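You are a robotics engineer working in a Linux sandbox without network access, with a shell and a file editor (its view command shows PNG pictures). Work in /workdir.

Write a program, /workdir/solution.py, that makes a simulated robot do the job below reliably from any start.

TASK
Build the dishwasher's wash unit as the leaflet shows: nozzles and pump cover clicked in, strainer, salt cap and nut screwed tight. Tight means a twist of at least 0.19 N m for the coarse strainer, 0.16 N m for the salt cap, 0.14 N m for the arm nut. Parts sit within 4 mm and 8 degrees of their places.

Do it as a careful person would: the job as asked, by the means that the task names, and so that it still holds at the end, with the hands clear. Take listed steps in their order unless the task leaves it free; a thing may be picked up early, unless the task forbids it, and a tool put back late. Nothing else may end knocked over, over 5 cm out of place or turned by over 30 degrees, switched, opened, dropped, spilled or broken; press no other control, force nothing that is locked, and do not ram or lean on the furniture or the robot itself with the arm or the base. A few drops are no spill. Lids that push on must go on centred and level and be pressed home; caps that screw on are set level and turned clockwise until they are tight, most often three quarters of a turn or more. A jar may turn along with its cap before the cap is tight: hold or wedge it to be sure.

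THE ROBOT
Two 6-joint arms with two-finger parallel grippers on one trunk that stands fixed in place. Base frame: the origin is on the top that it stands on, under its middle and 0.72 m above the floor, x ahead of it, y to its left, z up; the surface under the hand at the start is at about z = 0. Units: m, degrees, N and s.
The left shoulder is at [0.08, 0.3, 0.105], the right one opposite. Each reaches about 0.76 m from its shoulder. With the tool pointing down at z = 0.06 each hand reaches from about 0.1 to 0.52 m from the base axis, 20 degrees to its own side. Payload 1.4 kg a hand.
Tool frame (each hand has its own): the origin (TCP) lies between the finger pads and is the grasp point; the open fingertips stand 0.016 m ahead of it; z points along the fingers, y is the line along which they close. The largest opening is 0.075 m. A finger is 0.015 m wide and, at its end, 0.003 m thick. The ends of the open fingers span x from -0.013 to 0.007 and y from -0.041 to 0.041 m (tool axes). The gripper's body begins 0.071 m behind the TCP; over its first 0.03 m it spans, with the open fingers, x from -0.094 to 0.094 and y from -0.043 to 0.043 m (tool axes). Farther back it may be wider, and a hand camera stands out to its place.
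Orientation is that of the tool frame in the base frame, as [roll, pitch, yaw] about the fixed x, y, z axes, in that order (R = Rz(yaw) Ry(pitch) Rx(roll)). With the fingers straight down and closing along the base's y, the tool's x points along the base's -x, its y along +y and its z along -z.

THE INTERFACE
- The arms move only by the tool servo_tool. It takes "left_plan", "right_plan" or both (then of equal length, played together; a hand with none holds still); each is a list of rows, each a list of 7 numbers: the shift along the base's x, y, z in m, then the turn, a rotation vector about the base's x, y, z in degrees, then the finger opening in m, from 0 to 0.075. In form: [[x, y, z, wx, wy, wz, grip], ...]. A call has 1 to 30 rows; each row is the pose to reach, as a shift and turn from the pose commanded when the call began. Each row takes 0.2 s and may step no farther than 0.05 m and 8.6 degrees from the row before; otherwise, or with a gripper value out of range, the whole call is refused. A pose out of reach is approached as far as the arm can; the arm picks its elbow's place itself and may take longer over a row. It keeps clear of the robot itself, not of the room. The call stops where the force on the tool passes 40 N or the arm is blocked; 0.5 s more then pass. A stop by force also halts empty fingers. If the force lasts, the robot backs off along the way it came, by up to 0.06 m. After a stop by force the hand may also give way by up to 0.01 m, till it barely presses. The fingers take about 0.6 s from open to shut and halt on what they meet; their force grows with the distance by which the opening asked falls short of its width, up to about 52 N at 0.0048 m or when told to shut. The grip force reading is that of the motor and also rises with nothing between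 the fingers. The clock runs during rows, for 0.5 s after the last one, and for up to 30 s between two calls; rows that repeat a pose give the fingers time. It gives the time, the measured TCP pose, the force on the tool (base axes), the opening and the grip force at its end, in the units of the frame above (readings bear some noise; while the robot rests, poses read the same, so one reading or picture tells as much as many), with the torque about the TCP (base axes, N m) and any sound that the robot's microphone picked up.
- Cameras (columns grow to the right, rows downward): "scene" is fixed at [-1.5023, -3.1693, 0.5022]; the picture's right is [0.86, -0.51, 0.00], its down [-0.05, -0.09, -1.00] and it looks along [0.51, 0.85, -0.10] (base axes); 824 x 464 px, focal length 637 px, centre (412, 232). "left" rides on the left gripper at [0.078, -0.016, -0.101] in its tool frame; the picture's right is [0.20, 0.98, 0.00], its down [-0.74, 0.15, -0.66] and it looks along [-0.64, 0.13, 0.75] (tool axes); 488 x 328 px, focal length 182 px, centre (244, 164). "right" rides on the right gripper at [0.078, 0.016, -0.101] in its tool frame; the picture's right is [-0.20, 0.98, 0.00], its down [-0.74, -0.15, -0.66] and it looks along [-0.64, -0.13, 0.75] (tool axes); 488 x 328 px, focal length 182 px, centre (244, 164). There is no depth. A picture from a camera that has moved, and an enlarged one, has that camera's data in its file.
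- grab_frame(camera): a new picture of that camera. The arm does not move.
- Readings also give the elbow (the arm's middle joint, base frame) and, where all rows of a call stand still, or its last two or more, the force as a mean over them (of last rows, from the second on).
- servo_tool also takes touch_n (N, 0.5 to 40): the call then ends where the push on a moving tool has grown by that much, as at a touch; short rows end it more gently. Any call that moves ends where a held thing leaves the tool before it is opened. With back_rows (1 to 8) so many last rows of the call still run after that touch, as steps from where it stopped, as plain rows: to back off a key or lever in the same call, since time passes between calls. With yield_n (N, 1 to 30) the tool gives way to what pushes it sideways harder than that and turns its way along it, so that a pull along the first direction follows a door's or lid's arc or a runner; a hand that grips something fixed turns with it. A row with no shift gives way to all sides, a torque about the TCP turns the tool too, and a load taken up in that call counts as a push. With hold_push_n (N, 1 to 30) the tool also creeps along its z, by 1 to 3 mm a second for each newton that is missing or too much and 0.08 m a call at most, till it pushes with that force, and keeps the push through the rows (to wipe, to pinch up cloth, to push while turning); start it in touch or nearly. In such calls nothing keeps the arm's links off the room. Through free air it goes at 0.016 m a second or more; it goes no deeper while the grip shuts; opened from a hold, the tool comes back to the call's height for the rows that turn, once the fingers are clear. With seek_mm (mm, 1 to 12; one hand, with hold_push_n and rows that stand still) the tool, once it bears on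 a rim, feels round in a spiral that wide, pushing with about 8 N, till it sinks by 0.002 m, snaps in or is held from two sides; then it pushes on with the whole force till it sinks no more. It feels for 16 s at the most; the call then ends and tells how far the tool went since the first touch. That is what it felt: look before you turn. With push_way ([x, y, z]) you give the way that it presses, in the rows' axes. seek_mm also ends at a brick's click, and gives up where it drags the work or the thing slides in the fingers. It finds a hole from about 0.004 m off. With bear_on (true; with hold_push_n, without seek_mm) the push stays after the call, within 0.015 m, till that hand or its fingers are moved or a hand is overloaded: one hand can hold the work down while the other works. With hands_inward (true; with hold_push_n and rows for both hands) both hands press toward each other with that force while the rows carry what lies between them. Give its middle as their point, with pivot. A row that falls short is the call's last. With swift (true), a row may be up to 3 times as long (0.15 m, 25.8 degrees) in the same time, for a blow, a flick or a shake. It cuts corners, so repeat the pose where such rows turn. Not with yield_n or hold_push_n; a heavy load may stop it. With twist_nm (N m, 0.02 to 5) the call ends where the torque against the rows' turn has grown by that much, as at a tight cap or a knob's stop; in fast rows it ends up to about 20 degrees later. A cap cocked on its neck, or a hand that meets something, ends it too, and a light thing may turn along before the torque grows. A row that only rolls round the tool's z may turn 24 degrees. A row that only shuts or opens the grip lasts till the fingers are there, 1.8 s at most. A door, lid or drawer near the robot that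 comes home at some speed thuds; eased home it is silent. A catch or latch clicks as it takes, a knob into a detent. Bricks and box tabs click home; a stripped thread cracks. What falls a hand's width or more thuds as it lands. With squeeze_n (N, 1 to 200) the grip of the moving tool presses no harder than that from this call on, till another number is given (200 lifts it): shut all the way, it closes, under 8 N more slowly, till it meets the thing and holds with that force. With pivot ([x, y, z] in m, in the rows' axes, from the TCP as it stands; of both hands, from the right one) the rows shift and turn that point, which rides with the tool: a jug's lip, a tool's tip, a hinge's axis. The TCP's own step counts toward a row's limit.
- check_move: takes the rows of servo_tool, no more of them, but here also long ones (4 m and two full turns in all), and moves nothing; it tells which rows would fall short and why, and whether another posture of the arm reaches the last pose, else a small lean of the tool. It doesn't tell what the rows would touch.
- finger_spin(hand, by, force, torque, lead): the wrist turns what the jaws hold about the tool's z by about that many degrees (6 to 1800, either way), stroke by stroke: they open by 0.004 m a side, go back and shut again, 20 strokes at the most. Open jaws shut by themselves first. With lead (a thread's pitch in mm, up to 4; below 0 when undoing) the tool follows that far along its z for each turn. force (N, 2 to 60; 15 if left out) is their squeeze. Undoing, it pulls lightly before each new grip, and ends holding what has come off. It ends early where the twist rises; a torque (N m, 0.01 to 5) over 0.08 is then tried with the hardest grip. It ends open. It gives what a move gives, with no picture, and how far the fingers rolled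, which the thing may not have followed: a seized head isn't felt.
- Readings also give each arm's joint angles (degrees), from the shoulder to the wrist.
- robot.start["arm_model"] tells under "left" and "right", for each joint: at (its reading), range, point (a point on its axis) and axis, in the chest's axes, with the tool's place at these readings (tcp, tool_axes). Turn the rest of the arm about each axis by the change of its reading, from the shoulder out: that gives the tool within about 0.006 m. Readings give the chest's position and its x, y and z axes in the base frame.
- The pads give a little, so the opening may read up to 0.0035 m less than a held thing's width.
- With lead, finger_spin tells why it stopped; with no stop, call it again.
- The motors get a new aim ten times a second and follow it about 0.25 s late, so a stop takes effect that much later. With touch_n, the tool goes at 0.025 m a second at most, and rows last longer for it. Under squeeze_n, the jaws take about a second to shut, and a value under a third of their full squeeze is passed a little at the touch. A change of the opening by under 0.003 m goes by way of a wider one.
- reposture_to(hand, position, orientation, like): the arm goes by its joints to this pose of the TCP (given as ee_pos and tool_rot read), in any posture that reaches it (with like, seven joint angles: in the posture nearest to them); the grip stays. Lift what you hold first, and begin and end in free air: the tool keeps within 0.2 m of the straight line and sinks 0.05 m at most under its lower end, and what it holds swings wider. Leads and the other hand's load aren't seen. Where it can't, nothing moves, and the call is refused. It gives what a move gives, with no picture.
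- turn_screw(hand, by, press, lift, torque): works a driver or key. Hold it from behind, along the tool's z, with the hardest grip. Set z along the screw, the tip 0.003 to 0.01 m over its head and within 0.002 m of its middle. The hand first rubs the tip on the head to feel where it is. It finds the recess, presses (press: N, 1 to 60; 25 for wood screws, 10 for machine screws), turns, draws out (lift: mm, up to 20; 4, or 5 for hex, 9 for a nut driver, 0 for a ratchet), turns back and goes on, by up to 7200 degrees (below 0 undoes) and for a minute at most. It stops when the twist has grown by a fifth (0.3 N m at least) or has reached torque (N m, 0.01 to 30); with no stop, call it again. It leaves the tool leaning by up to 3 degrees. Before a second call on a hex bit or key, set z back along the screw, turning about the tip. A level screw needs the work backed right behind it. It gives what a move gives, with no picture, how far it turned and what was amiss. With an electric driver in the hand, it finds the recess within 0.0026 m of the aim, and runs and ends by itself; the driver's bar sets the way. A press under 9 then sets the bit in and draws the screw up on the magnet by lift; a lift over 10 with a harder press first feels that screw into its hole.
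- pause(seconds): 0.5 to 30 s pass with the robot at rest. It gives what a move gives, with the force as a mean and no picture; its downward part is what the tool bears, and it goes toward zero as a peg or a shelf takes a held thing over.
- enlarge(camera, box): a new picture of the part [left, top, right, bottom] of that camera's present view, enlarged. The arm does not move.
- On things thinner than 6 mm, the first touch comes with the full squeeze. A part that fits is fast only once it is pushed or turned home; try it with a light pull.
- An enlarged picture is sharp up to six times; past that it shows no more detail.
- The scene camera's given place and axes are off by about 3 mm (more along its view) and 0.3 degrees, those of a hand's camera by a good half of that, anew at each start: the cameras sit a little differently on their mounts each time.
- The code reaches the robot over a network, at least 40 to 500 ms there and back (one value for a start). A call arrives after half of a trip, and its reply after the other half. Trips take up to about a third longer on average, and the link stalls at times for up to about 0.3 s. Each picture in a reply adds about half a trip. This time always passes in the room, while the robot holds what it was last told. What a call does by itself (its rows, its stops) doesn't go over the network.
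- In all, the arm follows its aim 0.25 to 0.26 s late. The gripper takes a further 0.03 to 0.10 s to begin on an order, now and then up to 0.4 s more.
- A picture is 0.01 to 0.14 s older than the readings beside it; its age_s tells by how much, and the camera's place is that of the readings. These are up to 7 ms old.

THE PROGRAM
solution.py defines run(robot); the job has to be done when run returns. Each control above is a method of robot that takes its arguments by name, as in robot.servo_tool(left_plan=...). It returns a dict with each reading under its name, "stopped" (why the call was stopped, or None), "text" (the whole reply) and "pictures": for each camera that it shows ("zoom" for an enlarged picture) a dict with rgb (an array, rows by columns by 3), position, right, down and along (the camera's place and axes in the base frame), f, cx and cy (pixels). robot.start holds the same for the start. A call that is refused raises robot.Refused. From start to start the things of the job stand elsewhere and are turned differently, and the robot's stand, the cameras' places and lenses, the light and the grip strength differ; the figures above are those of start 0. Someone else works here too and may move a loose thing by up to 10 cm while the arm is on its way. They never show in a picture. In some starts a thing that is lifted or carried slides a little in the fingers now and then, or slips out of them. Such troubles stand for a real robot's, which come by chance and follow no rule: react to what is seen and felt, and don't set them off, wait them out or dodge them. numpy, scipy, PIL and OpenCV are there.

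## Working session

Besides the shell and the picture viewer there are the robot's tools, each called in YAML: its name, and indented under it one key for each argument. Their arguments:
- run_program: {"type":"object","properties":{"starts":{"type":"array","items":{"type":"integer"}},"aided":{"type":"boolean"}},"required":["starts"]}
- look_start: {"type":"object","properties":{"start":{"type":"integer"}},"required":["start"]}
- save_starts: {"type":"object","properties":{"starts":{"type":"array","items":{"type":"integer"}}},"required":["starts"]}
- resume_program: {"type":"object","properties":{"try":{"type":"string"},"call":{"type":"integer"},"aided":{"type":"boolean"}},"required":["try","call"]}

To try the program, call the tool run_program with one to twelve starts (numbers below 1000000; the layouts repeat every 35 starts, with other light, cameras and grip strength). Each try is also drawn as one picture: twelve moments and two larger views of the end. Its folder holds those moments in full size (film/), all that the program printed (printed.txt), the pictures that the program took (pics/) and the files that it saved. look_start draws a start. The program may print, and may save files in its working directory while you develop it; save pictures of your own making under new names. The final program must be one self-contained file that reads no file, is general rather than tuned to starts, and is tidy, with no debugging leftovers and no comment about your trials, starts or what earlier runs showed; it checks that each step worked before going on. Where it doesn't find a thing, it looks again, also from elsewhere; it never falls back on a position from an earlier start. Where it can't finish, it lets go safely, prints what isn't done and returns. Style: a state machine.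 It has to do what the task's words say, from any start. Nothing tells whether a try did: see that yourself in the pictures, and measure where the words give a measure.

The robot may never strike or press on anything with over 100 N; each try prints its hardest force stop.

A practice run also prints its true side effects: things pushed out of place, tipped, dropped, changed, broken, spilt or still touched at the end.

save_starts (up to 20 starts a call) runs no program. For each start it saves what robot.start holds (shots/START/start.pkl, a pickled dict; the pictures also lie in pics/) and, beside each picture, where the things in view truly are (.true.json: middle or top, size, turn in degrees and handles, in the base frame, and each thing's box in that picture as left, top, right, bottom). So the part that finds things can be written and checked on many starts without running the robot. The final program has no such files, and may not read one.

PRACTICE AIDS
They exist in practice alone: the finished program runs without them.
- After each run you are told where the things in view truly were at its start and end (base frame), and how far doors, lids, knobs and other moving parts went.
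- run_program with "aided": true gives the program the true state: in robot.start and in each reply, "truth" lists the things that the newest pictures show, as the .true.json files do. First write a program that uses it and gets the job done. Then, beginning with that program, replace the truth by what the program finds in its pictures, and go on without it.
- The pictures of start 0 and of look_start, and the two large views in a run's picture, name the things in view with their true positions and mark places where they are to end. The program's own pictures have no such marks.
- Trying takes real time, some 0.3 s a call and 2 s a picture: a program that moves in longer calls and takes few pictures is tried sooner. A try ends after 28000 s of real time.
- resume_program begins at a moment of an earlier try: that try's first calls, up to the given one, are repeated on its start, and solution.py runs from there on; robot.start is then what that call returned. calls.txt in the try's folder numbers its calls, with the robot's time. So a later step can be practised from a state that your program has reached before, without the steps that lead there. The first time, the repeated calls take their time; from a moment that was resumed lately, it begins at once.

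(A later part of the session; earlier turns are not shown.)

```bash
cd /workdir && cat src/j_job.py
```

```text
# ---------------------------------------------------------------- the job

SQUEEZE, FULL_SQUEEZE = 42, 200
TIGHT, FIRM = .5, .35  # N m: the twist aimed at, and the least that is accepted
PRESSING = 14  # N: more than it takes to click a part in
HIGHER = 2  # a part that has not clicked in is gripped anew this much higher, to keep the fingertips off its seat
# In the tool's frame: where a part is tried, one after the other, and after every three from a new heading
PROBES = [(0, 0, 0), (1.4, 0, 0), (-1.4, 0, 0), (0, 0, 0), (0, 1.4, 0), (0, -1.4, 0), (-2, 0, 0), (2, 0, 0)]
WIGGLE = rot(2, np.arange(0, 720, 45)) @ [3, 0, 0]
PATIENCE = 36  # plans and recoveries for one part

State = Enum('State', 'FIND_PLATE CALIBRATE SURVEY RUMMAGE NEXT LOCATE PLAN TURN_ARM APPROACH GRIP SET_DOWN CARRY '
                      'LINE_UP INSERT PRESS ENGAGE RELEASE SCREW CHECK ALIGN RECOVER GIVE_UP PARK DONE')


class Job:
    """The state machine. Each state is the method of that name, and returns the state that follows."""

    def __init__(self, robot):
        self.bench = Bench(robot)
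        self.planner = Planner(self.bench)
        self.hand, self.task, self.trouble = self.bench.hands[0], None, None
        self.pictures, self.patience, self.last_seen = [], PATIENCE, None
        self.seat, self.sweep, self.probes, self.proofs, self.wanted_yaw = None, 0., 0, 0, None

    def run(self):
        state = State.FIND_PLATE
        state = resumed(self, state)  #dbg
        while state is not State.DONE:
            entered(self, state)  #dbg
            try:
                state = getattr(self, state.name.lower())()
            except (Trouble, ValueError) as trouble:
                self.trouble = trouble
                if isinstance(trouble, ValueError): log(_tb.format_exc()[-700:])  #dbg
                log('TROUBLE', state.name, trouble)  #dbg
                state = {State.GIVE_UP: State.PARK, State.PARK: State.DONE}.get(state, State.RECOVER)
        undone = [kind.name for kind in LEAFLET[len(self.bench.built):]]
        print(f"Not done: {', '.join(undone)} ({self.trouble})." if undone else 'The wash unit is built.')

    @property
    def kind(self):
        return LEAFLET[len(self.bench.built)]

    def lose(self, part):
        self.last_seen, self.proofs = part.middle, 0
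        self.bench.loose = [other for other in self.bench.loose if other is not part]

    # -- finding

    def find_plate(self):
        for hand in self.bench.hands:
            self.bench.park(hand)
        self.bench.find_plate()
        return State.CALIBRATE

    def calibrate(self):
        shown = [picture for hand in self.bench.free_hands() for picture in self.bench.calibrate(hand)]
        if not shown:
            raise Astray('the sump plate is not where it was')
        self.pictures = [] if self.bench.built else shown
        return State.SURVEY if self.bench.patch is None else State.NEXT

    def survey(self):
        self.bench.survey(self.pictures + self.bench.look_round(VIEWS))
        self.pictures = []
        return State.RUMMAGE if any(map(self.bench.missing, SMALL_KINDS)) else State.NEXT

    def rummage(self):
        self.bench.search_nooks()
        return State.NEXT

    def next(self):
        self.patience -= 1
        if len(self.bench.built) == len(LEAFLET):
            return State.ALIGN if self.patience > PATIENCE - 5 else State.PARK
        if self.patience < 0:
            return State.GIVE_UP
        if self.hand.load:
            return State.CARRY if self.task.rest is None else State.SET_DOWN
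        if self.last_seen is not None:
            return State.LOCATE
        if not any(part.kind is self.kind for part in self.bench.loose):
            self.trouble, self.patience = f'no {self.kind.name} is to be found', self.patience - 7
            return State.SURVEY
        return State.PLAN

    def locate(self):
        point, self.last_seen = self.last_seen, None
        self.bench.search_near(self.hand, point, self.kind)
        return State.NEXT

    def plan(self):
        self.task = self.planner.plan(self.kind)
        self.hand = self.task.hand
        log('plan', self.kind.name, self.hand.name, 'cost %.1f' % self.task.cost, 'lean %.0f' % (angle(self.task.grip[:3, 2], -UP) * np.sign(self.task.grip[0, 2])), 'hole', self.task.hole, 'rest', None if self.task.rest is None else self.task.rest[:3, 3], 'at', self.task.part.middle)  #dbg
        if (WASH_ARM, 0) in self.bench.built and self.task.cost > REGRASP and self.wanted_yaw is None:
            self.wanted_yaw = self.planner.better_yaw(self.task)
            if self.wanted_yaw is not None:
                return State.TURN_ARM
        if self.task.cost >= UNFIT:
            self.lose(self.task.part)
            raise Trouble(f'the {self.kind.name} is out of reach')
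        return State.APPROACH

    # -- picking up and putting down

    def hover_at(self, rest, options, onward):
        """Takes the hand over a part's pose as it best may; the grip chosen, and the pose as of the side chosen."""
        hand, part = self.hand, self.task.part
        poses, costs = self.planner.picking(hand, part, rest, options)
        grip, side = self.bench.best_allowed(hand, poses, hovering(poses), costs + onward[:, None], part.kind.gape)
        self.bench.go(hand, hovering(poses[grip, side]), None if hand.load else part.kind.gape)
        return options[grip], poses[grip, side] @ inv(options[grip])

    def approach(self):
        hand, part = self.hand, self.task.part
        self.task.grip, part.pose = self.hover_at(part.pose, self.task.grips, self.task.onward)
        seen = self.bench.recheck(hand, part)
        log('recheck', seen.trust, seen.middle - part.middle, 'tilt %.0f' % angle(seen.pose[:3, 2], UP), truth(self, part))  #dbg
        if seen.trust < (.55 if part.kind is WASH_ARM else LIKELY):
            self.trouble = f'the {part.kind.name} is not where it was'
            log('TROUBLE', self.trouble, seen.trust)  #dbg
            hand.setbacks.append(hand.tool)
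            self.lose(part)
            return State.NEXT
        old, new = part.pose[:3, 2], seen.pose[:3, 2]
        new = -new if part.kind.two_ended and old @ new < 0 else new
        changed = norm(seen.middle - part.middle) > 9 or angle(old, new) > 12
        R = seen.pose[:3, :3] if part.kind is WASH_ARM else swing(old, new) @ part.pose[:3, :3]
        poses = pose(seen.middle, np.array([part.pose[:3, :3], R])) @ pose(-part.kind.middle)
        planned, needed = self.bench.room(hand, part).cost(hand.name, poses @ self.task.grip, hand.balls())
        part.pose = poses[1]
        if needed > planned + 5: log('grasp got tighter', planned, needed)  #dbg
        return State.NEXT if changed or needed > planned + 5 else State.GRIP

    def close_on(self, T, squeeze, within=1.):
        """Slides the open hand down to T and shuts it on the part."""
        hand = self.hand
        near = between(T, hovering(T), 2)[0]
        if hand.tool[2, 3] > near[2, 3] - 5:
            hand.follow([near], slackly=True)
            hand.settle(near, 2, 4, 1)
            hand.follow([T], step=6)
        hand.settle(T, within, 1.3 * within, 2)
        hand.settle(T, 3, 3, 1)
        log('close', (hand.tool - T)[:3, 3], 'F', hand.push)  #dbg
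        if norm((hand.tool - T)[:3, 3]) > 4.5:
            raise Trouble('the fingers met something on their way down')
        hand.shut(squeeze)

    def well_held(self):
        """Whether a small part lies deep enough in the fingers, and still stands out of them enough to go home."""
        grip = self.task.grip
        found = self.bench.look_at_load(self.hand)
        off = place(inv(self.hand.held), TIP) - place(grip, TIP)
        log('grip off', found, off[2], off @ grip[:3, 2])  #dbg
        return found < .5 or -3.3 < off[2] < 2.2 and off @ grip[:3, 2] > -2.2

    def grip(self):
        hand, part, kind = self.hand, self.task.part, self.kind
        seated = self.bench.hole_under(kind, part.pose) is not None
        for more in 2, 1, 0:
            T = part.pose @ self.task.grip
            self.close_on(pose(UP * HIGHER * (seated and kind.clicks)) @ T, SQUEEZE)
            log('shut', hand.opening, hand.reading('finger_force'))  #dbg
            if not hand.grips(kind):
                raise Trouble(f'the fingers missed the {kind.name}')
            hand.load, hand.held = part, pose((inv(hand.tool) @ T)[:3, 3] * [1, 0, 1]) @ inv(self.task.grip)
            if not more or seated or kind.width > 20 or self.well_held():
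                break
            part.pose = pose(place(hand.carried, kind.middle) - part.middle) @ part.pose
            hand.open(kind.gape)
        self.probes, self.bench.link.clicked = 0, False
        if kind.fastens and self.at_seat() and angle(part.pose[:3, 2], UP) < 10:
            self.seat = pose(part.pose[:3, 3] * [1, 1, 0] + UP * kind.home, part.pose[:3, :3])
            if kind.clicks:
                return State.PRESS
            if self.fast():
                return State.RELEASE
        self.proofs = 0
        self.lift()
        if self.bench.look_at_load(hand) < .3:
            self.task.rest = part.pose
        return State.CARRY if self.task.rest is None else State.SET_DOWN

    def at_seat(self):
        """Whether the part in hand stands at one of the seats for it; that one is then its own."""
        hole = self.bench.hole_under(self.kind, self.hand.carried)
        self.task.hole = self.task.hole if hole is None else hole
        return hole is not None

    def lift(self):
        """Raises the hand, and what it holds clear of its seat."""
        hand, height = self.hand, HOVER
        if hand.load and self.at_seat():
            height = max(self.kind.mouth + OVER_MOUTH - hand.carried[2, 3], 5)
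        hand.follow([hand.raised(hand.tool, hand.tool[2, 3] + height)], step=10, slackly=True)

    def set_down(self):
        hand, part = self.hand, self.task.part
        cost = self.planner.picking(hand, part, self.task.rest, inv(hand.held)[None])[1].min()
        if cost > HOPELESS or isinstance(self.trouble, OutOfReach):
            self.task.rest = self.planner.any_rest(hand)
        _, rest = self.hover_at(self.task.rest, inv(hand.held)[None], np.zeros(1))
        self.bench.look_at_load(hand)
        T = rest @ inv(hand.held)
        hand.follow([pose(7 * UP) @ T], step=12)
        hand.settle(pose(5 * UP) @ T, 1, 2)
        for depth in 3, 6:
            hand.follow([pose(-depth * UP) @ T], step=2, hold=1)
            if (hand.tool - T)[2, 3] > 2.5 - depth:
                break
        log('set down', (hand.tool - T)[:3, 3], 'F', hand.push)  #dbg
        hand.relax()
        part.pose = hand.carried
        self.let_go(part.kind)
        return State.NEXT

    def let_go(self, kind):
        self.hand.open(kind.gape)
        self.hand.follow([hovering(self.hand.tool)], step=10, slackly=True)

    # -- fitting

    def holding_at(self, foot):
        """The tool pose that holds the part in line with its seat, its foot at this height over the plate's."""
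        return pose(UP * (foot - self.kind.home)) @ self.seat @ inv(self.hand.held)

    @property
    def foot(self):
        return (self.hand.carried - self.seat)[2, 3] + self.kind.home

    def carry(self):
        hand, kind = self.hand, self.kind
        seat = self.bench.seat(kind, self.task.hole)
        costs = self.planner.seating(hand, hand.load, seat, inv(hand.held)[None])[0]
        if costs.min() > max(self.task.cost + 15, 30):
            self.task.rest = self.planner.any_rest(hand)
            return State.SET_DOWN
        last, first = stroke_range(costs)
        sweeps = np.minimum((HEADINGS - last) % 360, 165) * ((HEADINGS - last) % 360 <= first - last)
        poses, over = spun(seat) @ inv(hand.held), pose(UP * (kind.mouth + OVER_MOUTH - kind.home))
        costs += (165 - sweeps) / 40 if kind.torque else 0
        best, = self.bench.best_allowed(hand, poses, over @ poses, costs, kind.gape)
        self.seat, self.sweep = spun(seat, HEADINGS[best]), sweeps[best]
        log('carry', 'cost %.1f' % costs.min(), 'heading', HEADINGS[best], self.sweep)  #dbg
        self.bench.go(hand, self.holding_at(kind.mouth + OVER_MOUTH))
        return State.LINE_UP

    def line_up(self):
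        hand, kind = self.hand, self.kind
        hand.settle(self.holding_at(kind.mouth + OVER_MOUTH), 2.5, 5, 1)
        for _ in range(4):
            self.seat[:3, 3] = self.bench.sight_seat(hand, hand.load, self.task.hole)[:3, 3]
            found = self.bench.look_at_load(hand)
            if found < .3 or angle(hand.carried[:3, 2], UP) > 10:
                self.task.rest = None if found > .3 else self.planner.any_rest(hand)
                return State.NEXT
            if norm((hand.carried - self.seat)[:2, 3]) < 6 and angle(hand.carried[:3, 2], UP) < 4:
                self.seat[:2, 3] += (hand.tool[:3, :3] @ PROBES[self.probes])[:2]
                log('sight', unit(self.seat[:3, 3] + UP * (kind.mouth - kind.home) - place(hand.tool, MOUNT[hand.name][:3, 3])) * 100)  #dbg
                return State.INSERT
            hand.follow([self.holding_at(kind.mouth + OVER_MOUTH)], hold=1)
        raise Trouble(f'the {kind.name} cannot be lined up')

    def lower(self, foot, enough):
        """Lowers the part's foot toward a height, with a wiggle if it sticks; whether it sank far enough."""
        T = self.holding_at(foot)
        for poses in [T], [T, *pose(WIGGLE) @ T, T]:
            self.hand.follow(poses, step=3.5, hold=1)
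            log('lower', foot, (self.hand.carried - self.seat)[:2, 3], self.foot, 'F', self.hand.push, 'wiggled' * (len(poses) > 1))  #dbg
            if self.foot < enough:
                return True
        return False

    def insert(self):
        hand, kind = self.hand, self.kind
        hand.follow([self.holding_at(kind.mouth + 3.5)], step=6)
        hand.settle(self.holding_at(kind.mouth + 2.5))
        log('near', (hand.carried - self.seat)[:2, 3], self.foot, 'F', hand.push)  #dbg
        self.bench.link.clicked, end = False, kind.home + kind.pitch * kind.turns + kind.drop
        if norm((hand.carried - self.seat)[:2, 3]) > 3 or self.foot > kind.mouth + 7:
            return self.back_off()
        if not self.lower(max(kind.mouth - 6, end - 4), max(kind.mouth - 2.5, end + 3)):
            return self.back_off()
        if kind.clicks:
            return State.PRESS
        stages = np.linspace(kind.mouth - 6, end - 2, 2 + int(kind.mouth - end) // 30)[1:]
        short = 5 + (0 if kind.torque else kind.drop + 2 * self.probes)  # a loose fit may slide the rest of the way
        if self.foot > end + 1 and not all(self.lower(foot, foot + short) for foot in stages):
            return self.back_off()
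        if kind.torque:
            return State.ENGAGE
        hand.relax()
        self.proofs += 1
        return State.RELEASE

    def back_off(self):
        """Lifts a part that did not go in, to try again a little aside."""
        hand, kind = self.hand, self.kind
        hand.follow([hand.tool, self.holding_at(kind.mouth + OVER_MOUTH)], step=8, hold=1, slackly=True)
        self.probes, self.trouble = self.probes + 1, f'the {kind.name} does not go in'
        log('BACK OFF', kind.name, self.probes, self.foot, hand.push)  #dbg
        if kind.clicks and self.foot < kind.mouth + OVER_MOUTH - 8:
            self.proofs += 1 if self.bench.link.clicked else .3
            hand.relax(self.holding_at(kind.home))
            return State.RELEASE
        if self.probes >= len(PROBES):
            self.task.rest = self.planner.any_rest(hand)
            return State.SET_DOWN
        if self.probes % 3:
            return State.LINE_UP
        hand.setbacks.append(hand.tool)
        return State.CARRY

    def fast(self):
        """Whether the part stays down under a light pull."""
        foot = self.foot
        self.hand.follow([self.holding_at(foot + 10)], step=3.5, hold=1, slackly=True)
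        risen = self.foot - foot
        log('pull', risen, 'F', self.hand.push)  #dbg
        self.hand.relax(self.holding_at(foot))
        return risen < 4.5

    def press(self):
        hand, link = self.hand, self.bench.link
        for _ in range(14):
            if link.clicked or hand.push > PRESSING + self.probes / 2 or self.foot < self.kind.home - 22:
                break
            hand.follow([self.holding_at(self.foot - 7)], step=3.5, hold=1)
            log('press', (hand.carried - self.seat)[:2, 3], self.foot, 'F', hand.push)  #dbg
        hand.relax(self.holding_at(self.kind.home))
        log('eased' if link.clicked else 'unclicked', (hand.carried - self.seat)[:2, 3], self.foot, 'F', hand.push, 'tips %.1f' % place(inv(hand.held), TIP)[2], 'probe', self.probes)  #dbg
        if not link.clicked:
            return self.back_off()
        self.proofs += 1
        return State.RELEASE

    def release(self):
        hand, part = self.hand, self.task.part
        rise = self.foot - part.kind.home if part.kind.torque else 0
        part.pose = pose(self.seat[:3, 3] + UP * rise, hand.carried[:3, :3])
        if part.kind is WASH_ARM:
            self.bench.arm_yaw = bearing(part.pose[:, 0]) - bearing(self.bench.calibration.plate()[:, 0])
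        self.let_go(part.kind)
        return State.SCREW if part.kind.torque else State.CHECK

    def check(self):
        """A loose fit has to be seen in place; for a click or a tight thread, the sight need only not gainsay it."""
        part = self.task.part
        seat, seen = self.bench.sight_seated(self.hand, part, self.task.hole)
        off, tilt = (seen.pose - seat)[:3, 3], angle(seen.pose[:3, 2], UP)
        log('check', part.kind.name, seen.trust, off, 'tilt %.1f' % tilt, truth(self, part))  #dbg
        doubt = np.clip(2 / norm(unit(seen.eye - seen.middle)[:2]), 3, 6)  # a steep view tells little of heights
        home = seen.trust > (.4 if self.proofs else .6) and norm(off[:2]) < 3 and off[2] < doubt and tilt < 6
        amiss = seen.trust > .5 and (norm(off) > doubt + 3 or tilt > 12)
        if self.proofs >= 1 + amiss - .5 * (home and off[2] < 1) if part.kind.fastens else home:
            return self.accept()
        self.trouble = f'the {part.kind.name} is not home'
        log('TROUBLE', 'check failed', part.kind.name, seen.trust, off, tilt)  #dbg
        if seen.trust > .4:
            part.pose = seen.pose
        else:
            self.lose(part)
        return State.NEXT

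    def accept(self):
        self.bench.loose.remove(self.task.part)
        self.bench.built.append((self.kind, self.task.hole))
        self.bench.calibration.jolt_plate((.4, .4, .2))
        self.patience, self.proofs, self.wanted_yaw, self.trouble = PATIENCE, 0, None, None
        for hand in self.bench.hands:
            hand.setbacks = []
        return State.NEXT

    # -- screwing

    @property
    def twist(self):
        return self.hand.reading('ft_torque')[2]

    def tighten(self):
        """Winds on in small steps from where the twist rose; whether the part proved tight."""
        hand, axis = self.hand, self.seat[:3, 3]
        for _ in range(5):
            hand.follow([about(axis, rot(2, -3.5)) @ hand.tool], hold=2)
            log('twist', self.twist)  #dbg
            if self.twist > TIGHT:
                break
        tight = self.twist > FIRM
        hand.relax()
        log('eased', self.twist)  #dbg
        return tight

    def stroke(self, start, grip, sweep, swift=False):
        """Turns the gripped part clockwise from a pose, bearing lightly on it; by how far, and whether it is tight."""
        hand, turned = self.hand, 0.
        for _ in range(4):
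            angles = np.linspace(turned, sweep, 1 + int(np.ceil((sweep - turned) / STEP / (1 + swift))))[1:]
            poses = pose(-UP * (2.5 + angles[:, None] * self.kind.pitch / 360)) @ spun(start, -angles) @ grip
            stopped = hand.follow(poses, hold=1, slackly=True, twist_nm=.25, swift=swift)
            tight = stopped and self.tighten()
            turned = wrap(bearing(start[:, 0]) - bearing((hand.tool @ inv(grip))[:, 0]) - 90) + 90
            log('stroke', turned, tight, swift, (hand.tool - poses[-1])[:3, 3], 'T', self.twist, 'F', hand.push, truth(self, self.task.part))  #dbg
            if tight or not stopped or turned > sweep - STEP:
                break
        return turned, tight

    def engage(self):
        start = pose(UP * (self.foot - self.kind.home)) @ self.seat
        self.stroke(start, inv(self.hand.held), max(self.sweep, STEP))
        return State.RELEASE

    def screw(self):
        part, kind = self.task.part, self.kind
        cost, hand, grip, first, last = self.planner.screwing(part)
        log('screwing', hand.name, cost, first, last, 'lean %.0f' % angle(grip[:3, 2], -UP))  #dbg
        if first - last < 2 * STEP:
            raise Trouble(f'there is no room to turn the {kind.name}')
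        self.hand, headings = hand, np.arange(first, (first + last) / 2, -STEP)
        poses = spun(pose(part.pose[:3, 3]), headings) @ grip
        best, = self.bench.best_allowed(hand, poses, hovering(poses), (first - headings) / 10, kind.gape)
        first = headings[best]
        self.bench.go(hand, hovering(poses[best]), kind.gape)
        seat, seen = self.bench.sight_seated(hand, part, self.task.hole, part.pose[2, 3] - kind.home)
        log('on thread', seen.trust, (seen.pose - seat)[:3, 3])  #dbg
        if seen.trust < .3:
            self.lose(part)
            raise Trouble(f'the {kind.name} is not on its thread')
        self.seat = pose(seat[:3, 3])
        rise, total, stops = np.clip((seen.pose - seat)[2, 3], 0, kind.mouth - kind.home), 0, 0
        while stops < 2:
            if total > 360 * kind.turns + 540:
                part.pose = seen.pose
                raise Trouble(f'the {kind.name} does not come tight')
            part.pose = pose(UP * rise) @ self.seat
            self.close_on(spun(part.pose, first) @ grip, FULL_SQUEEZE, 1.8)
            if not hand.grips(kind):
                raise Trouble(f'the fingers missed the {kind.name}')
            far = rise > .5 + 1.5 * (first - last) * kind.pitch / 360 and not stops
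            turned, tight = self.stroke(spun(part.pose, first), grip, first - last, bool(far))
            total, rise = total + max(turned, 20), max(rise - turned * kind.pitch / 360, 0)
            stops = tight * (1 + stops * (turned < 30))
            if stops < 2:
                hand.open(kind.gape)
                back = np.linspace(first - turned, first, 2 + int(abs(turned) / STEP / 2))[1:]
                hand.follow(spun(pose(UP * rise) @ self.seat, back) @ grip, hold=2, slackly=True, swift=True)
        part.pose, self.proofs = self.seat, self.proofs + 1
        self.bench.calibration.jolt_plate((4, 4, 2.5))
        self.let_go(part.kind)
        return State.CHECK

    # -- the wash arm on its spindle

    def turn_arm(self):
        bench = self.bench
        cost, self.hand, poses = self.planner.turning(self.wanted_yaw)
        log('turning', self.hand.name, cost, bench.arm_yaw, self.wanted_yaw, len(poses))  #dbg
        if cost > HOPELESS:
            return State.NEXT
        hand, yaw = self.hand, bench.arm_yaw
        bench.go(hand, hovering(poses[0]), WASH_ARM.gape)
        picture = hand.snap()
        picture.cover([solid for part in bench.fitted() if part.pose[2, 3] > WASH_ARM.home for solid in part.pieces()])
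        T, found = bench.sight_arm([picture])
        log('arm', found, bench.arm_yaw)  #dbg
        if found < .45:
            raise Astray('the wash arm is not where it was')
        if abs(bench.arm_yaw - yaw) > 2:
            return State.TURN_ARM
        hub = T[:3, 3]
        poses = about(hub, rot(2, bench.arm_yaw - yaw)) @ pose(hub - bench.seat(WASH_ARM)[:3, 3]) @ poses
        self.close_on(poses[0], 20)
        start = hand.tool
        try:
            hand.follow(poses[1:], step=14, hold=2)
        finally:
            bench.arm_yaw += wrap(turn_of(hand.tool[:3, :3] @ start[:3, :3].T)[2])
        self.let_go(WASH_ARM)
        self.patience -= 1
        return State.TURN_ARM if abs(bench.arm_yaw - self.wanted_yaw) > 6 and self.patience > 6 else State.NEXT

    def align(self):
        """Leaves the wash arm along the plate, as the leaflet shows it, as nearly as it can spin there."""
        yaws, now = self.planner.free_yaws(), self.bench.arm_yaw
        yaws = np.arange(yaws[0], yaws[-1] + 1)
        self.wanted_yaw = yaws[(abs(wrap(yaws, 180)) + abs(yaws - now) / 100).argmin()]
        return State.TURN_ARM if abs(wrap(now, 180)) > abs(wrap(self.wanted_yaw, 180)) + 4 else State.PARK

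    # -- mishaps and the end

    def recover(self):
        hand = self.hand
        self.patience -= 1
        if self.patience < 0:
            return State.GIVE_UP
        if hand.dropped:
            part, over_seat = hand.load, self.at_seat()
            part.pose = hand.carried
            self.let_go(part.kind)
            if over_seat:
                return State.CHECK
            self.lose(part)
            return State.NEXT
        if isinstance(self.trouble, OutOfReach):
            return State.NEXT
        hand.setbacks.append(hand.tool)
        if not hand.load and hand.jaws == 0:
            hand.relax()
            hand.open(min(hand.opening + 20, FULL_OPENING))
        self.lift()
        return State.FIND_PLATE if isinstance(self.trouble, Astray) or self.bench.patch is None else State.NEXT

    def give_up(self):
        if self.hand.load:
            self.task.rest = self.planner.any_rest(self.hand)
            self.set_down()
        return State.PARK

    def park(self):
        for hand in self.bench.hands:
            self.bench.park(hand)
        return State.DONE


def run(robot):
    cv2.setNumThreads(1)
    Job(robot).run()
```

```bash
cd /workdir && cat src/h_bench.py
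```

```text
# ---------------------------------------------------------------- the workbench

LOW, HIGH = (170, 175), (245, 245)  # radius and height of the hand for a view; the first view is its parking place
VIEWS = {'left': [(-12, *HIGH), (-12, *LOW), (30, *LOW), (80, *LOW), (70, 200, 245), (25, *HIGH)],
         'right': [(-30, *HIGH), (-65, *LOW), (-15, *LOW), (30, *LOW), (80, *LOW), (15, *HIGH)]}
IN, OUT, AFAR = (190, 215, 105), (190, 215, -105), (330, 215)  # rolled, a hand sees the table round its own arm's foot
NOOKS = {'left': [(-15, *IN), (60, *IN), (40, *AFAR), (0, *AFAR), (-35, *AFAR), (-75, *LOW), (-5, *OUT), (50, *OUT)],
         'right': [(-45, *IN), (45, *IN), (35, *AFAR), (-5, *AFAR), (-45, *AFAR), (-30, *OUT), (40, *OUT)]}
PLATE_VIEWS = [(360, 50, 0), (300, 70, 0), (310, 65, 35), (310, 65, -35)]
BOARDS = [(SUMP_BOARD, SUMP_BOARD_BLOCKS, (SLEEVE, IMPELLER, CHECK_VALVE, SALT_CAP, STRAINER, COVER, PILLAR)),
          (NOZZLE_BOARD, NOZZLE_BOARD_BLOCKS, (RING, WASHER, NUT, SPRAY, DRIVE))]
ROBOT_FEET = [(0, 0, 0, 0, 56, 0, 85)] + [(x, y, *row) for x, y, _ in BASE.values()
                                          for row in ((38, 102, 0, 0, 10), (0, 0, 40, 0, 120))]
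UNSEEN_TABLE = [(400, 0, 300, 800, 0, 0, 125)]
SURE, LIKELY = .55, .33


class Bench:
    """The two hands, what stands on the table and what is built, and the looking that tells it."""

    def __init__(self, robot):
        self.link, self.calibration = Link(robot), Calibration()
        self.hands = [Hand(name, self.link, self.calibration) for name in HANDS]
        self.loose, self.built, self.arm_yaw = [], [], 0.
        self.boards, self.backdrop, self.patch = np.zeros((0, 8)), np.zeros((0, 8)), None

    def seat(self, kind, hole=0):
        spun = pose(R=rot(2, self.arm_yaw if kind is WASH_ARM or kind in HOLES else 0))
        return self.calibration.plate() @ spun @ pose([*(kind.seat or (hole, 0)), kind.home])

    def fitted(self):
        return [Part(kind, self.seat(kind, hole)) for kind, hole in self.built]

    def free_holes(self, kind):
        return [hole for hole in HOLES.get(kind, [0]) if (kind, hole) not in self.built]

    def hole_under(self, kind, T):
        """The free hole over whose seat a part at T stands, or None."""
        offsets = {hole: (T - self.seat(kind, hole))[:3, 3] for hole in self.free_holes(kind)}
        return next((hole for hole, off in offsets.items() if norm(off[:2]) < 12 and off[2] > -15), None)

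    def free_hands(self):
        return [hand for hand in self.hands if not hand.load]

    def missing(self, kind):
        known = [built for built, _ in self.built] + [part.kind for part in self.loose]
        return LEAFLET.count(kind) - known.count(kind)

    def floor(self, point):
        """The height of what a part at this point would lie on."""
        flats = np.vstack([self.boards, blocks(self.calibration.plate(), PLATE_BLOCKS[:1])])
        return flats[sideways(point, flats) < 0, 7].max(initial=0)

    def obstacles(self, without=()):
        """All that stands on the table, but for the parts or the built kinds named."""
        parts = [part for part in self.loose if part not in without]
        parts += [part for part in self.fitted() if part.kind not in without]
        return np.vstack([blocks(np.eye(4), ROBOT_BLOCKS), blocks(self.calibration.plate(), PLATE_BLOCKS),
                          self.boards, self.backdrop, *[part.blocks() for part in parts]])

    def room(self, hand, *without):
        if self.patch is None:
            return Room(self.calibration, blocks(np.eye(4), ROBOT_BLOCKS + UNSEEN_TABLE), box(2e3, 2e3))
        other, = [other for other in self.hands if other is not hand]
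        parked = self.parking(other)
        body = [blocks(pose(place(parked, point)), [(0, 0, 0, 0, radius, -rise, rise)])
                for point, radius, rise in (((0, 0, -10), 45, 28), ((0, 0, -120), 100, 70))]
        obstacles = np.vstack([self.obstacles((hand.load, *without)), *body])
        return Room(self.calibration, obstacles, self.patch, hand.setbacks)

    def widen_patch(self):
        rows = np.vstack([blocks(np.eye(4), ROBOT_BLOCKS), blocks(self.calibration.plate(), PLATE_BLOCKS), self.boards,
                          *[part.blocks() for part in self.loose]])
        corners = [row[:2] + box(*(row[3:5] + row[5])) @ rot(2, -row[2])[:2, :2] for row in rows]
        self.patch = np.vstack(corners + ([] if self.patch is None else [self.patch]))

    def parking(self, hand):
        return hand.lookout(*VIEWS[hand.name][0])

    def park(self, hand):
        if norm((self.parking(hand) - hand.tool)[:3, 3]) > 25:
            hand.travel(self.parking(hand), self.room(hand), None if hand.load else FULL_OPENING)

    def make_way(self, hand):
        for other in self.hands:
            if other is not hand:
                self.park(other)

    def best_allowed(self, hand, poses, above, costs, opening):
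        """The index of the cheapest tool pose that the robot would let a hand come down to from above."""
        self.make_way(hand)
        limit, room = min(costs.min() + 25, UNFIT), self.room(hand)
        for tries in range(25):
            k = np.unravel_index(costs.argmin(), costs.shape)
            if costs[k] >= limit:
                break
            passable = hand.route(above[k], room)[0] < 12 + 4 * tries
            if not passable: log('impassable', hand.route(above[k], room)[0], costs[k])  #dbg
            if passable and hand.allowed([above[k], poses[k], pose(-3 * UP) @ poses[k]], opening):
                return k
            hand.setbacks.append(poses[k])
            costs = costs + shunning(poses, poses[k])
            costs[k] = UNFIT
        raise OutOfReach(f'the {hand.name} hand cannot get there')

    def go(self, hand, goal, opening=None):
        """Takes a hand to a pose, with the other one parked."""
        self.make_way(hand)
        moved = twist_of(inv(hand.tool) @ goal)
        if norm(moved[:3]) > 3 or norm(moved[3:]) > 1 or opening not in (None, hand.jaws):
            hand.travel(goal, self.room(hand), opening)

    def view_from(self, hand, goal):
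        self.go(hand, goal, None if hand.load else FULL_OPENING)
        picture = hand.snap()
        picture.aim = goal
        if hand.load:
            picture.cover(pieces(hand.load.kind.shapes, picture.tool @ hand.held))
        return picture

    def cover_known(self, picture):
        """Masks the known things; once work has begun, a part may lie on the plate's deck."""
        plate = self.calibration.plate()
        deck = [] if self.patch is None else [place(plate, PLATE[1].corners[1::2])]
        solids = [solid for part in self.fitted() + self.loose for solid in part.pieces()]
        picture.cover(pieces(PLATE[:2], plate), but=deck)
        picture.cover(solids + pieces(PLATE[2:], plate) + prisms(blocks(np.eye(4), ROBOT_FEET)))

    def cover_nearer(self, picture, part):
        """Masks the known things that may stand before a part."""
        eye, middle = picture.pose[:3, 3], part.middle
        solids = [solid for other in self.fitted() + self.loose if other is not part for solid in other.pieces()]
        picture.cover([solid for solid in solids + pieces(PLATE, self.calibration.plate())
                       if solid[:, 2].min() > middle[2] + part.kind.size
                       or solid[:, 2].max() > middle[2] and norm(solid.mean(0) - eye) < norm(middle - eye)])

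    # -- the plate

    def cover_fitted(self, picture, plate):
        moved = plate @ inv(self.calibration.plate())
        picture.cover([place(moved, solid) for part in self.fitted() for solid in part.pieces()])
        return picture

    def spot_plate(self, picture):
        """The plate's pose in a picture, however far off it may be, and the trust in it."""
        T, found = find_plate(picture)
        if not self.built:
            return T, found
        believed = self.calibration.plate()
        guesses = believed, T @ pose(R=rot(2, 180 * (T[:3, 0] @ believed[:3, 0] < 0)))
        return max((fit([self.cover_fitted(copy(picture), guess)], PLATE, guess, spread((5, 5, 5, 1.5, 1.5, 1.5)))
                    for guess in guesses), key=lambda entry: entry[1])

    def find_plate(self):
        """Looks for the plate as if its place were unknown."""
        for view in (30, *LOW), (25, *HIGH), (80, *LOW), (55, 200, 245):
            for hand in self.free_hands():
                picture = self.view_from(hand, hand.lookout(*view))
                T, found = self.spot_plate(picture)
                log('plate', hand.name, view, found, T[:3, 3], bearing(T[:, 0]))  #dbg
                if found > .62:
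                    self.calibration.put_plate(T, (40, 40, 10))
                    self.calibration.saw_plate(hand.name, picture.q, inv(picture.pose) @ T)
                    return
        raise Trouble('the sump plate is not to be found')

    def sight_plate(self, picture):
        """Refines the calibration by a whole picture of the plate; whether the plate was there."""
        self.cover_fitted(picture, self.calibration.plate())
        covariance = self.calibration.spread(picture.hand, picture.q) + spread((1, 1, 1, .2, .2, .2))
        T, _ = fit([picture], PLATE, self.calibration.plate(), covariance)
        T, found = fit([picture], PLATE, T, spread((3, 3, 3, 1, 1, 1)))
        log('sight', picture.hand, found, twist_of(inv(self.calibration.plate()) @ T))  #dbg
        if found > .6:
            self.calibration.saw_plate(picture.hand, picture.q, inv(picture.pose) @ T)
        return found > .6

    def calibrate(self, hand):
        """Views the plate from several sides; the pictures that showed it."""
        middle, shown = self.calibration.plate()[:3, 3] + UP * DECK, []
        for view in PLATE_VIEWS:
            goal = hand.watching(middle, *view)
            if goal is not None:
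                picture = self.view_from(hand, goal)
                if not shown:
                    T, found = self.spot_plate(picture)
                    if found > .62:
                        self.calibration.saw_plate(hand.name, picture.q, inv(picture.pose) @ T)
                        shown.append(picture)
                elif self.sight_plate(picture):
                    shown.append(picture)
        return shown

    # -- loose parts

    def inspect(self, hand, point, kinds, depth):
        """Enlarges a spot; the part of these kinds that it most likely shows."""
        zoom = hand.snap(point, 1.3 * max(kind.size for kind in kinds) + 25)
        self.cover_known(zoom)
        floor = self.floor(point) if self.patch is not None else 6
        finds = [identify(zoom, kind, point, floor, depth) for kind in kinds]
        zoom.asked = [(part.kind.name, point, part.pose, part.trust) for part in finds]  #dbg
        return max(finds, key=lambda part: part.trust)

    def best_views(self, pictures, point):
        """The pictures that show a point, the nearest and clearest first."""
        def remoteness(picture):
            Q = place(inv(picture.pose), point + np.array([(*corner, 0) for corner in box(20, 20)]))
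            return norm(Q).mean() * (3 - 2 * picture.shows(Q).mean()) / unit(picture.pose[:3, 3] - point)[2] ** .3
        return sorted(pictures, key=remoteness)

    def vacant(self, part):
        """Whether a part could be there, with the leaflet and the other parts where they are."""
        return (sideways(part.middle, self.backdrop) > 0).all() and not any(map(part.overlaps, self.loose))

    def visits(self, pictures, kind, doubtful):
        """The likeliest places for the missing parts of a kind, each with a picture not yet used for it."""
        options = []
        for point, votes in candidates(pictures, kind):
            guess = Part(kind, pose(point - kind.middle))
            trusts = [part.trust for asked, part in doubtful if asked.kind is kind and asked.overlaps(guess)]
            if self.vacant(guess):
                picture = self.best_views(pictures, point)[len(trusts) % len(pictures)]
                options.append((votes * (1.5 * np.array(trusts)).clip(.2, .7).prod(), picture, guess))
        return [option[1:] for option in sorted(options, key=lambda option: -option[0])[:self.missing(kind)]]

    def gather(self, pictures, kinds, depth=4, rounds=6):
        """Inspects the likeliest places in the pictures till no part of the kinds is missing."""
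        doubtful = []
        for _ in range(rounds):
            for picture in pictures if any(map(self.missing, kinds)) else ():
                self.cover_known(picture)
            visits = [visit for kind in filter(self.missing, kinds) for visit in self.visits(pictures, kind, doubtful)]
            for picture, guess in sorted(visits, key=lambda visit: -pictures.index(visit[0])):
                if self.missing(guess.kind) and self.vacant(guess):
                    hand = self.hands[HANDS.index(picture.hand)]
                    self.go(hand, picture.aim, FULL_OPENING)
                    hand.wood = picture.wood
                    alike = next((group for group in LOOKALIKES if guess.kind in group), [guess.kind])
                    part = self.inspect(hand, guess.middle, list(filter(self.missing, alike)), depth)
                    log('inspect', guess.kind.name, guess.middle, part.kind.name, part.trust, part.middle, angle(part.pose[:3, 2], UP))  #dbg
                    if part.trust > SURE and self.vacant(part):
                        self.loose.append(part)
                    else:
                        doubtful.append((guess, part))
        for _, part in sorted(doubtful, key=lambda entry: -entry[1].trust):
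            if part.trust > LIKELY and self.missing(part.kind) and self.vacant(part):
                self.loose.append(part)

    def ground(self, part):
        """Slides a part along its line of sight till it lies on what is under it."""
        axis = part.pose[:3, 2]
        downhill = unit(axis * axis[2] - UP) * part.kind.radius * (norm(axis[:2]) > .15)
        for _ in range(2):
            middle = part.at_height(self.floor(part.middle + downhill) + part.kind.rise(axis))
            part.pose = pose(middle - part.middle) @ part.pose

    def take_in(self, known):
        """Grounds the parts that were found after those known, and widens the patch to them."""
        for part in self.loose:
            if part not in known and part.kind is not WASH_ARM:
                self.ground(part)
        self.widen_patch()

    def look_round(self, views):
        """Takes the views, but for those that go past the kit on the left, where a wall may stand."""
        goals = [(hand, hand.lookout(*view)) for hand in self.hands[::-1] for view in views[hand.name][::-1]]
        return [self.view_from(hand, goal) for hand, goal in goals
                if self.patch is None or goal[1, 3] < self.patch[:, 1].max() - 50]

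    def survey(self, pictures):
        """Finds all the loose parts anew; the first time also the wash arm's rest, the leaflet and the boards."""
        self.loose = []
        for picture in pictures:
            picture.relocate()
            self.cover_known(picture)
        if self.missing(WASH_ARM):
            T, found = find_wash_arm(pictures)
            log('arm', found, T[:3, 3], bearing(T[:, 0]))  #dbg
            if found > .68:
                self.loose.append(Part(WASH_ARM, T, found))
            if found > .68 and not len(self.backdrop):
                self.add_board(T, ARM_REST_BLOCKS)
                self.backdrop = blocks(find_leaflet(pictures, T), LEAFLET_BLOCKS)
                log('leaflet', self.backdrop[0, :3] - [*T[:2, 3], 0])  #dbg
        self.gather(pictures, SMALL_KINDS, 10)
        if self.patch is None:
            self.find_boards(pictures)
        self.take_in([])

    def find_boards(self, pictures):
        for shapes, rows, kinds in BOARDS:
            parts = [part for part in self.loose if part.kind in kinds]
            if parts:
                T, found = find_rails(pictures, parts) or find_board(pictures, shapes, parts)
                log('board', found, T[:3, 3], bearing(T[:, 0]))  #dbg
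                if found > .4:
                    self.add_board(T, rows)

    def add_board(self, T, rows):
        self.boards = np.vstack([self.boards, blocks(pose(T[:3, 3] * [1, 1, 0], T[:3, :3]), rows)])

    def search_nooks(self):
        """Looks for the missing parts where the first views show little."""
        known = list(self.loose)
        self.gather(self.look_round(NOOKS), SMALL_KINDS, 10, 10)
        self.take_in(known)

    def search_near(self, hand, point, kind):
        """Looks for a part of this kind round the place where it was last."""
        pictures, known, way = [], list(self.loose), (point - BASE[hand.name]) * [1, 1, 0]
        spot = BASE[hand.name] + unit(way) * np.clip(norm(way), 270, 560)
        for view in (300, 75, 0), (300, 70, 50), (300, 70, -50), (340, 55, 0):
            goal = hand.watching(spot, *view)
            if goal is not None and self.missing(kind):
                pictures.append(self.view_from(hand, goal))
                if kind is WASH_ARM:
                    self.cover_known(pictures[-1])
                    T, found = find_wash_arm(pictures)
                    self.loose += [Part(kind, T, found)] * int(found > .68)
                elif len(pictures) > 1:
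                    self.gather(pictures, [kind], rounds=2)
        self.take_in(known)

    # -- close looks

    def recheck(self, hand, part):
        """A loose part as it looks from the hand over it."""
        kind = part.kind
        zoom = hand.snap(part.middle, 200 if kind is WASH_ARM else 1.3 * kind.size + 25)
        self.cover_nearer(zoom, part)
        if kind is WASH_ARM:
            flat = pose(part.pose[:3, 3], rot(2, bearing(part.pose[:, 0])) @ rot(1, angle(part.pose[:3, 0], UP) - 90))
            return Part(kind, *fit([hand.snap(), zoom], kind.shapes, flat, spread((5, 4, 2.5, .2, 1.5, 1.5))))
        seen = appraise(zoom, kind, part.pose, (3, 3, 2.5, 4, 4, .1))
        if seen.trust < SURE or kind in HOLES:
            anew = identify(zoom, kind, part.middle, self.floor(part.middle))
            seen = anew if anew.trust > seen.trust + .03 else seen
        if not 5 < angle(seen.pose[:3, 2], UP) < 168:
            plumb = about(seen.middle, swing(seen.pose[:3, 2], UP * np.sign(seen.pose[2, 2]))) @ seen.pose
            seen = appraise(zoom, kind, plumb, (2, 2, 1.5, .3, .3, .1), coarse=False)
        return seen

    def look_at_load(self, hand):
        """Measures how a part lies in the fingers, where it may have slid."""
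        kind = hand.load.kind
        pictures = [hand.snap(place(hand.carried, kind.middle), 200 if kind is WASH_ARM else 1.3 * kind.size + 14)]
        pictures += [hand.snap()] if kind is WASH_ARM else []
        guess, pinch = pictures[0].tool @ hand.held, place(inv(hand.held), TIP + kind.depth * FINGER_WAY)
        fits = [fit(pictures, kind.shapes, guess, spread(sigmas, pinch))
                for sigmas in ((1.2, .8, 1.2, 1.2, 1.5, .5), (4, 1, 4, 2, 9, .5))]
        T, found = fits[int(fits[1][1] > fits[0][1] + .05)]
        log('held', fits[0][1], fits[1][1], twist_of(pose(-pinch) @ inv(guess) @ T @ pose(pinch)))  #dbg
        hand.held = inv(pictures[0].tool) @ T
        return found

    def sight_arm(self, pictures):
        """The fitted wash arm's pose in whole or enlarged pictures, however it has spun, and the trust in it."""
        T, covariance = self.seat(WASH_ARM), spread((2, 2, 2, .6, .6, 3))
        fits = [fit(pictures, WASH_ARM.shapes, T, covariance)]
        if fits[0][1] < .55:
            fits += [fit(pictures, WASH_ARM.shapes, guess, covariance) for guess in spun(T, np.arange(-88, 89, 8))]
        T, found = max(fits, key=lambda entry: entry[1] * len(pictures[0].edges(WASH_ARM.shapes, entry[0])[0]) ** .15)
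        if found > .45:
            self.arm_yaw += wrap(bearing(T[:, 0]) - bearing(self.seat(WASH_ARM)[:, 0]))
        return T, found

    def sight_seat(self, hand, part, hole):
        """The pose of a part's seat as it looks from the hand over it."""
        kind = part.kind
        over = UP * (kind.mouth - kind.home)
        pictures = [hand.snap(), hand.snap(place(self.seat(kind, hole), over), 90)]
        hiding = [other for other in self.fitted() if kind.seat or other.kind is not WASH_ARM]
        hiding.append(Part(kind, hand.carried) if hand.load else part)
        for picture in pictures:
            picture.cover([solid for other in hiding for solid in other.pieces()])
        if kind.seat:
            covariance = self.calibration.spread(hand.name, pictures[0].q) + spread((2, 2, 1.5, .3, .3, .4))
            T, found = fit(pictures, PLATE, self.calibration.plate(), covariance)
            log('plate', found, twist_of(inv(self.calibration.plate()) @ T))  #dbg
            seen = inv(pictures[0].pose) @ T
            if found > .6:
                self.calibration.saw_plate(hand.name, pictures[0].q, seen, 2)
            for picture in pictures:
                picture.relocate()
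            shapes, known, T = PLATE, self.calibration.plate(), pictures[0].pose @ seen
        else:
            T, _ = self.sight_arm(pictures)
            shapes, known = WASH_ARM.shapes, self.seat(WASH_ARM)
        seat = self.seat(kind, hole)
        mouth = place(inv(known) @ seat, over)
        T, found = fit(pictures, shapes, T, spread((2, 2, 2, .4, .4, .5), mouth), False, (6, 4, 3, 2, 2))
        offset = place(T, mouth) - place(known, mouth)
        log('seat', found, offset, 'yaw %.1f' % self.arm_yaw)  #dbg
        if found < .4 or norm(offset) > 12:
            raise Astray(f'the seat of the {kind.name} is not where it was')
        return pose(offset) @ seat

    def sight_seated(self, hand, part, hole, rise=0.):
        """A part's seat, and the part as it is seen on it: at the rise expected, or else clearly somewhere higher."""
        kind, seat = part.kind, self.sight_seat(hand, part, hole)
        zoom = hand.snap(place(seat, kind.middle + rise * UP), 200 if kind is WASH_ARM else 1.3 * kind.size + 25)
        local = seat @ inv(self.seat(kind, hole))
        zoom.screens = [(shape, local @ self.calibration.plate()) for shape in PLATE[2:]]
        zoom.screens += [(shape, local @ other.pose) for other in self.fitted() for shape in other.kind.shapes[:1]]
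        guess = pose(seat[:3, 3], rot(2, bearing(part.pose[:, 0])))
        T, found = fit([zoom], kind.shapes, pose(rise * UP) @ guess, spread((.7, .7, 2, 1.5, 1.5, 2), kind.middle))
        if found < .55:
            covariance = spread((1, 1, 3, 5, 5, 2), kind.middle)
            higher = [fit([zoom], kind.shapes, pose(z * UP) @ guess, covariance)
                      for z in np.arange(5, min(kind.mouth - kind.home + 6, 45), 5)]
            T, found = max([(T, found)] + [(T, found - .12) for T, found in higher], key=lambda entry: entry[1])
        return seat, Part(kind, T, found, zoom.pose[:3, 3])
```

```bash
cd /workdir && W=190 dev/lg 046_start82 895 1010 | head -120
```

```text
895|1113 press [1.2 1. ] 91.29 F 9.40
896|1114  # servo_tool  heard: snap
896|1114 press [1.2 1. ] 87.56 F 10.30
897|1116 eased [1.5 0.4] 97.56 F -0.20 tips 13.5 probe 1
901|1118 seat 0.94 [ 1.9 -0.4 -2.5] yaw 301.9
902|1118 check drive nozzle 0.85 [0.4 0.1 0. ] tilt 2.9 
902|1118 plan drive nozzle left cost 2.8 lean 35 hole 162 rest None at [121.1 -95.3  11. ]
906|1127 recheck 0.70 [-1.5 -6.7 -1.2] tilt 0 
911|1132 close [ 0.4  0.4 -1.2] F -0.80
912|1133 shut 13.80 38.10
913|1133 held 0.84 0.82 [-0.2 -0.1  3.8 -0.1  1.1 -0. ]
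913|1133 grip off 0.84 -3.88 2.72
916|1136 close [ 1.2 -0.1  1.6] F -0.20
917|1137 shut 13.70 39.60
918|1137 held 0.73 0.72 [ 0.8 -0.1 -2.2 -0.6  1.1  0. ]
918|1137 grip off 0.73 4.04 -3.27
921|1140 close [-0.4 -0.9 -0.1] F 1.30
922|1142 shut 13.60 40.70
924|1143 held 0.80 0.80 [-0.  -0.   0.3 -0.1  1.3  0. ]
925|1143 carry cost 3.3 heading 52.50 22.50
929|1146 seat 0.91 [-2.  -1.1 -0.7] yaw 302.4
930|1146 held 0.76 0.76 [-0.1 -0.1  0.  -0.3 -0.5  0. ]
931|1148  # servo_tool  left hand out of reach, approached as far as the arm can: row 2 (row 2: the arm would meet the other arm; short by 0.008 m and 1.0 degrees)
931|1148   strain left [ -5.3  -4.3 -10. ] 0.98 F [1.1 0.9 1.1]
931|1148 near [0.9 1. ] 118.30 F 1.10
932|1150   strain left [-2.8 -3.8 -8.4] 0.76 F [-0.3  4.5 -1.2]
932|1150 BACK OFF drive nozzle 1 127.86 -1.20
934|1150 seat 0.92 [-0.9 -0.6 -0.7] yaw 302.5
935|1150 held 0.76 0.76 [-0.   0.   0.  -0.  -0.1 -0. ]
936|1152   strain left [-4.4 -4.  -9.6] 1.00 F [-0.8 -0.8  1. ]
936|1152 near [1.4 0.2] 111.07 F 1.00
937|1152  # servo_tool  left hand out of reach, approached as far as the arm can: row 2 (row 2: the arm would meet the other arm; short by 0.005 m and 0.0 degrees)
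937|1152   strain left [ -5.8  -4.4 -20.2] 1.19 F [ 0.4  0.9 -0.3]
937|1152 lower 100.30 [1.1 0.1] 110.96 F -0.30 
938|1154  # servo_tool  left hand out of reach, approached as far as the arm can: row 2 (row 2: the arm would meet the other arm; short by 0.005 m and 0.0 degrees)
938|1154   strain left [ -7.2  -4.9 -30.8] 1.47 F [0.4 0.2 0.1]
938|1154 lower 100.30 [1.1 0.1] 110.96 F 0.10 wiggled
939|1156   strain left [ -6.   -4.7 -30.6] 1.36 F [-0.2  0.8 -1. ]
939|1156 BACK OFF drive nozzle 2 150.38 -1.00
941|1156 seat 0.88 [-0.7 -0.9 -0.9] yaw 302.4
942|1156 held 0.79 0.78 [ 0.4  0.  -0.2 -0.1  0.3 -0. ]
943|1157   strain left [ -6.2  -6.  -24.9] 1.10 F [-0.5  2.4 -1. ]
945|1157 seat 0.90 [-1.7 -1.1 -0.4] yaw 302.3
946|1157 held 0.79 0.78 [-0.5 -0.1  0.2  0.4 -0.1  0. ]
947|1159  # servo_tool  left hand out of reach, approached as far as the arm can: row 1 (row 1: the arm would meet the other arm; short by 0.005 m and 1.0 degrees)
947|1159   strain left [ -7.9  -9.2 -28.5] 1.15 F [-0.4  0.4 -0.4]
947|1159 near [1.8 3.5] 113.61 F -0.40
948|1161   strain left [ -8.5  -7.2 -32.6] 0.78 F [-0.6  0.3 -0.9]
948|1161 BACK OFF drive nozzle 3 152.57 -0.90
949|1161 not allowed 7 left hand would fall short: row 2, 3, 4, 5, 6, 7 (row 2: the arm would meet the other arm; short by 0.009 m and 10.0 degrees; no clear posture reaches the last pose fr
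950|1161 carry cost 4.2 heading 30.00 0.00
951|1162  # servo_tool  left hand out of reach, approached as far as the arm can: row 3 (row 3: the arm can't take that pose from this posture; short by 0.031 m and 3.0 degrees)
951|1162 arrived off [  6.9   9.7 105.9] [-0.4, 0.2, -0.9]
954|1163 seat 0.93 [-0.7 -0.6 -0.8] yaw 302.5
955|1163 held 0.78 0.80 [-0.5 -0.1  0.2 -0.1  0.4  0. ]
957|1166 near [0.6 0.1] 108.37 F -2.00
958|1168 lower 100.30 [0.8 0.4] 101.98 F 1.50 
959|1169 press [-0.1 -0.9] 100.67 F 2.00
960|1170 press [-0.4 -1.8] 99.83 F 2.60
961|1172 press [ 0. -3.] 98.42 F 2.80
962|1173 press [ 0.3 -4.1] 97.67 F 3.60
963|1175 press [-0.4 -4.5] 96.54 F 4.30
964|1176 press [-0.3 -4.9] 95.93 F 6.40
965|1178 press [-1.  -5.2] 95.10 F 8.10
966|1179 press [-0.6 -5.4] 94.22 F 8.30
967|1180 press [-0.2 -3.1] 87.16 F 8.50
968|1182 press [-0.9 -3.6] 85.71 F 9.70
969|1183  # servo_tool  left hand out of reach, approached as far as the arm can: row 3 (row 3: the arm would meet the robot's body; short by 0.003 m and 0.0 degrees)
969|1183 press [-0.4 -3.9] 85.29 F 10.20
970|1184  # servo_tool  left hand out of reach, approached as far as the arm can: row 2 (row 2: the arm would meet the robot's body; short by 0.005 m and 1.0 degrees)
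970|1184 press [-0.5 -4. ] 85.29 F 10.70
971|1185  # servo_tool  left hand out of reach, approached as far as the arm can: row 2 (row 2: the arm would meet the robot's body; short by 0.006 m and 1.0 degrees)
971|1185 press [-0.7 -4. ] 85.29 F 10.30
972|1186  # servo_tool  left hand out of reach, approached as far as the arm can: row 2 (row 2: the arm would meet the robot's body; short by 0.005 m and 1.0 degrees)
972|1186 press [-0.8 -4. ] 85.29 F 10.60
973|1188 unclicked [  0.2 -13.8] 120.27 F 0.10 tips 15.4 probe 3
974|1190 BACK OFF drive nozzle 4 143.23 0.60
976|1190 seat 0.67 [-1.  -0.6 -1. ] yaw 296.3
977|1190 held 0.74 0.78 [ 0.6  0.1 -0.3 -0.1  1.2 -0. ]
978|1192   strain left [ -0.1  11.5 -18.8] 3.37 F [ 0.6 -3.3  0.1]
980|1192 seat 0.89 [-1.4 -0.8 -0.4] yaw 296.3
981|1192 held 0.81 0.81 [-0.3 -0.   0.2  0.1 -0.6  0. ]
982|1193   strain left [ -0.4  11.  -19.3] 3.24 F [ 0.5  3.2 -1.2]
982|1193 near [0.5 0.5] 110.23 F -1.20
983|1195   strain left [ -0.2  11.4 -21.3] 3.21 F [ 1.3 -1.4  1. ]
983|1195 lower 100.30 [-0.2 -0.5] 102.35 F 1.00 
984|1196 press [ 0.3 -2.2] 100.16 F 2.20
985|1197 press [ 0.4 -3. ] 99.03 F 1.40
986|1199 press [-0.  -3.3] 98.31 F 3.20
987|1200 press [-0.1 -4.1] 97.09 F 4.70
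988|1202 press [-0.8 -4.3] 96.28 F 5.40
989|1203 press [-0.5 -4.6] 95.18 F 6.90
990|1204 press [-1.  -5.5] 94.31 F 8.60
991|1206 press [-0.8 -5.3] 93.62 F 8.10
992|1207 press [-0.4 -5.1] 92.64 F 10.20
993|1209 press [-0.6 -5. ] 91.65 F 11.00
994|1210 press [-0.7 -4.8] 90.84 F 12.90
995|1212 press [ 0.2 -5.3] 89.93 F 12.40
996|1213 press [-0.7 -5.9] 88.89 F 14.00
997|1214 press [ 0.  -6.5] 88.18 F 15.60
998|1217 unclicked [  1.1 -12.9] 117.50 F -0.60 tips 15.5 probe 4
999|1219 BACK OFF drive nozzle 5 143.41 0.30
1001|1219 seat 0.87 [-0.4 -0.9 -0.9] yaw 301.0
1002|1219 held 0.75 0.75 [-0.  -0.  -0.  -0.1  0.6  0. ]
1003|1220   strain left [  1.8  10.9 -23.3] 3.66 F [ 1.2 -3.9  0.6]
1005|1220 seat 0.90 [-0.  -0.1 -0.6] yaw 301.3
1006|1220 held 0.76 0.77 [-0.   0.   0.1  0.1 -0.4 -0. ]
1007|1222   strain left [  1.2  10.7 -21.1] 3.21 F [-0.5  0.5 -0.4]
1007|1222 near [0.6 0.4] 107.59 F -0.40
1008|1224   strain left [ -0.1  11.4 -22.5] 3.35 F [-0.2 -0.6  1. ]
1008|1224 lower 100.30 [ 1.3 -0.8] 101.69 F 1.00 
1009|1225 press [ 1.1 -2.5] 99.58 F 1.80
1010|1226 press [ 0.3 -2.9] 98.95 F 1.70
```

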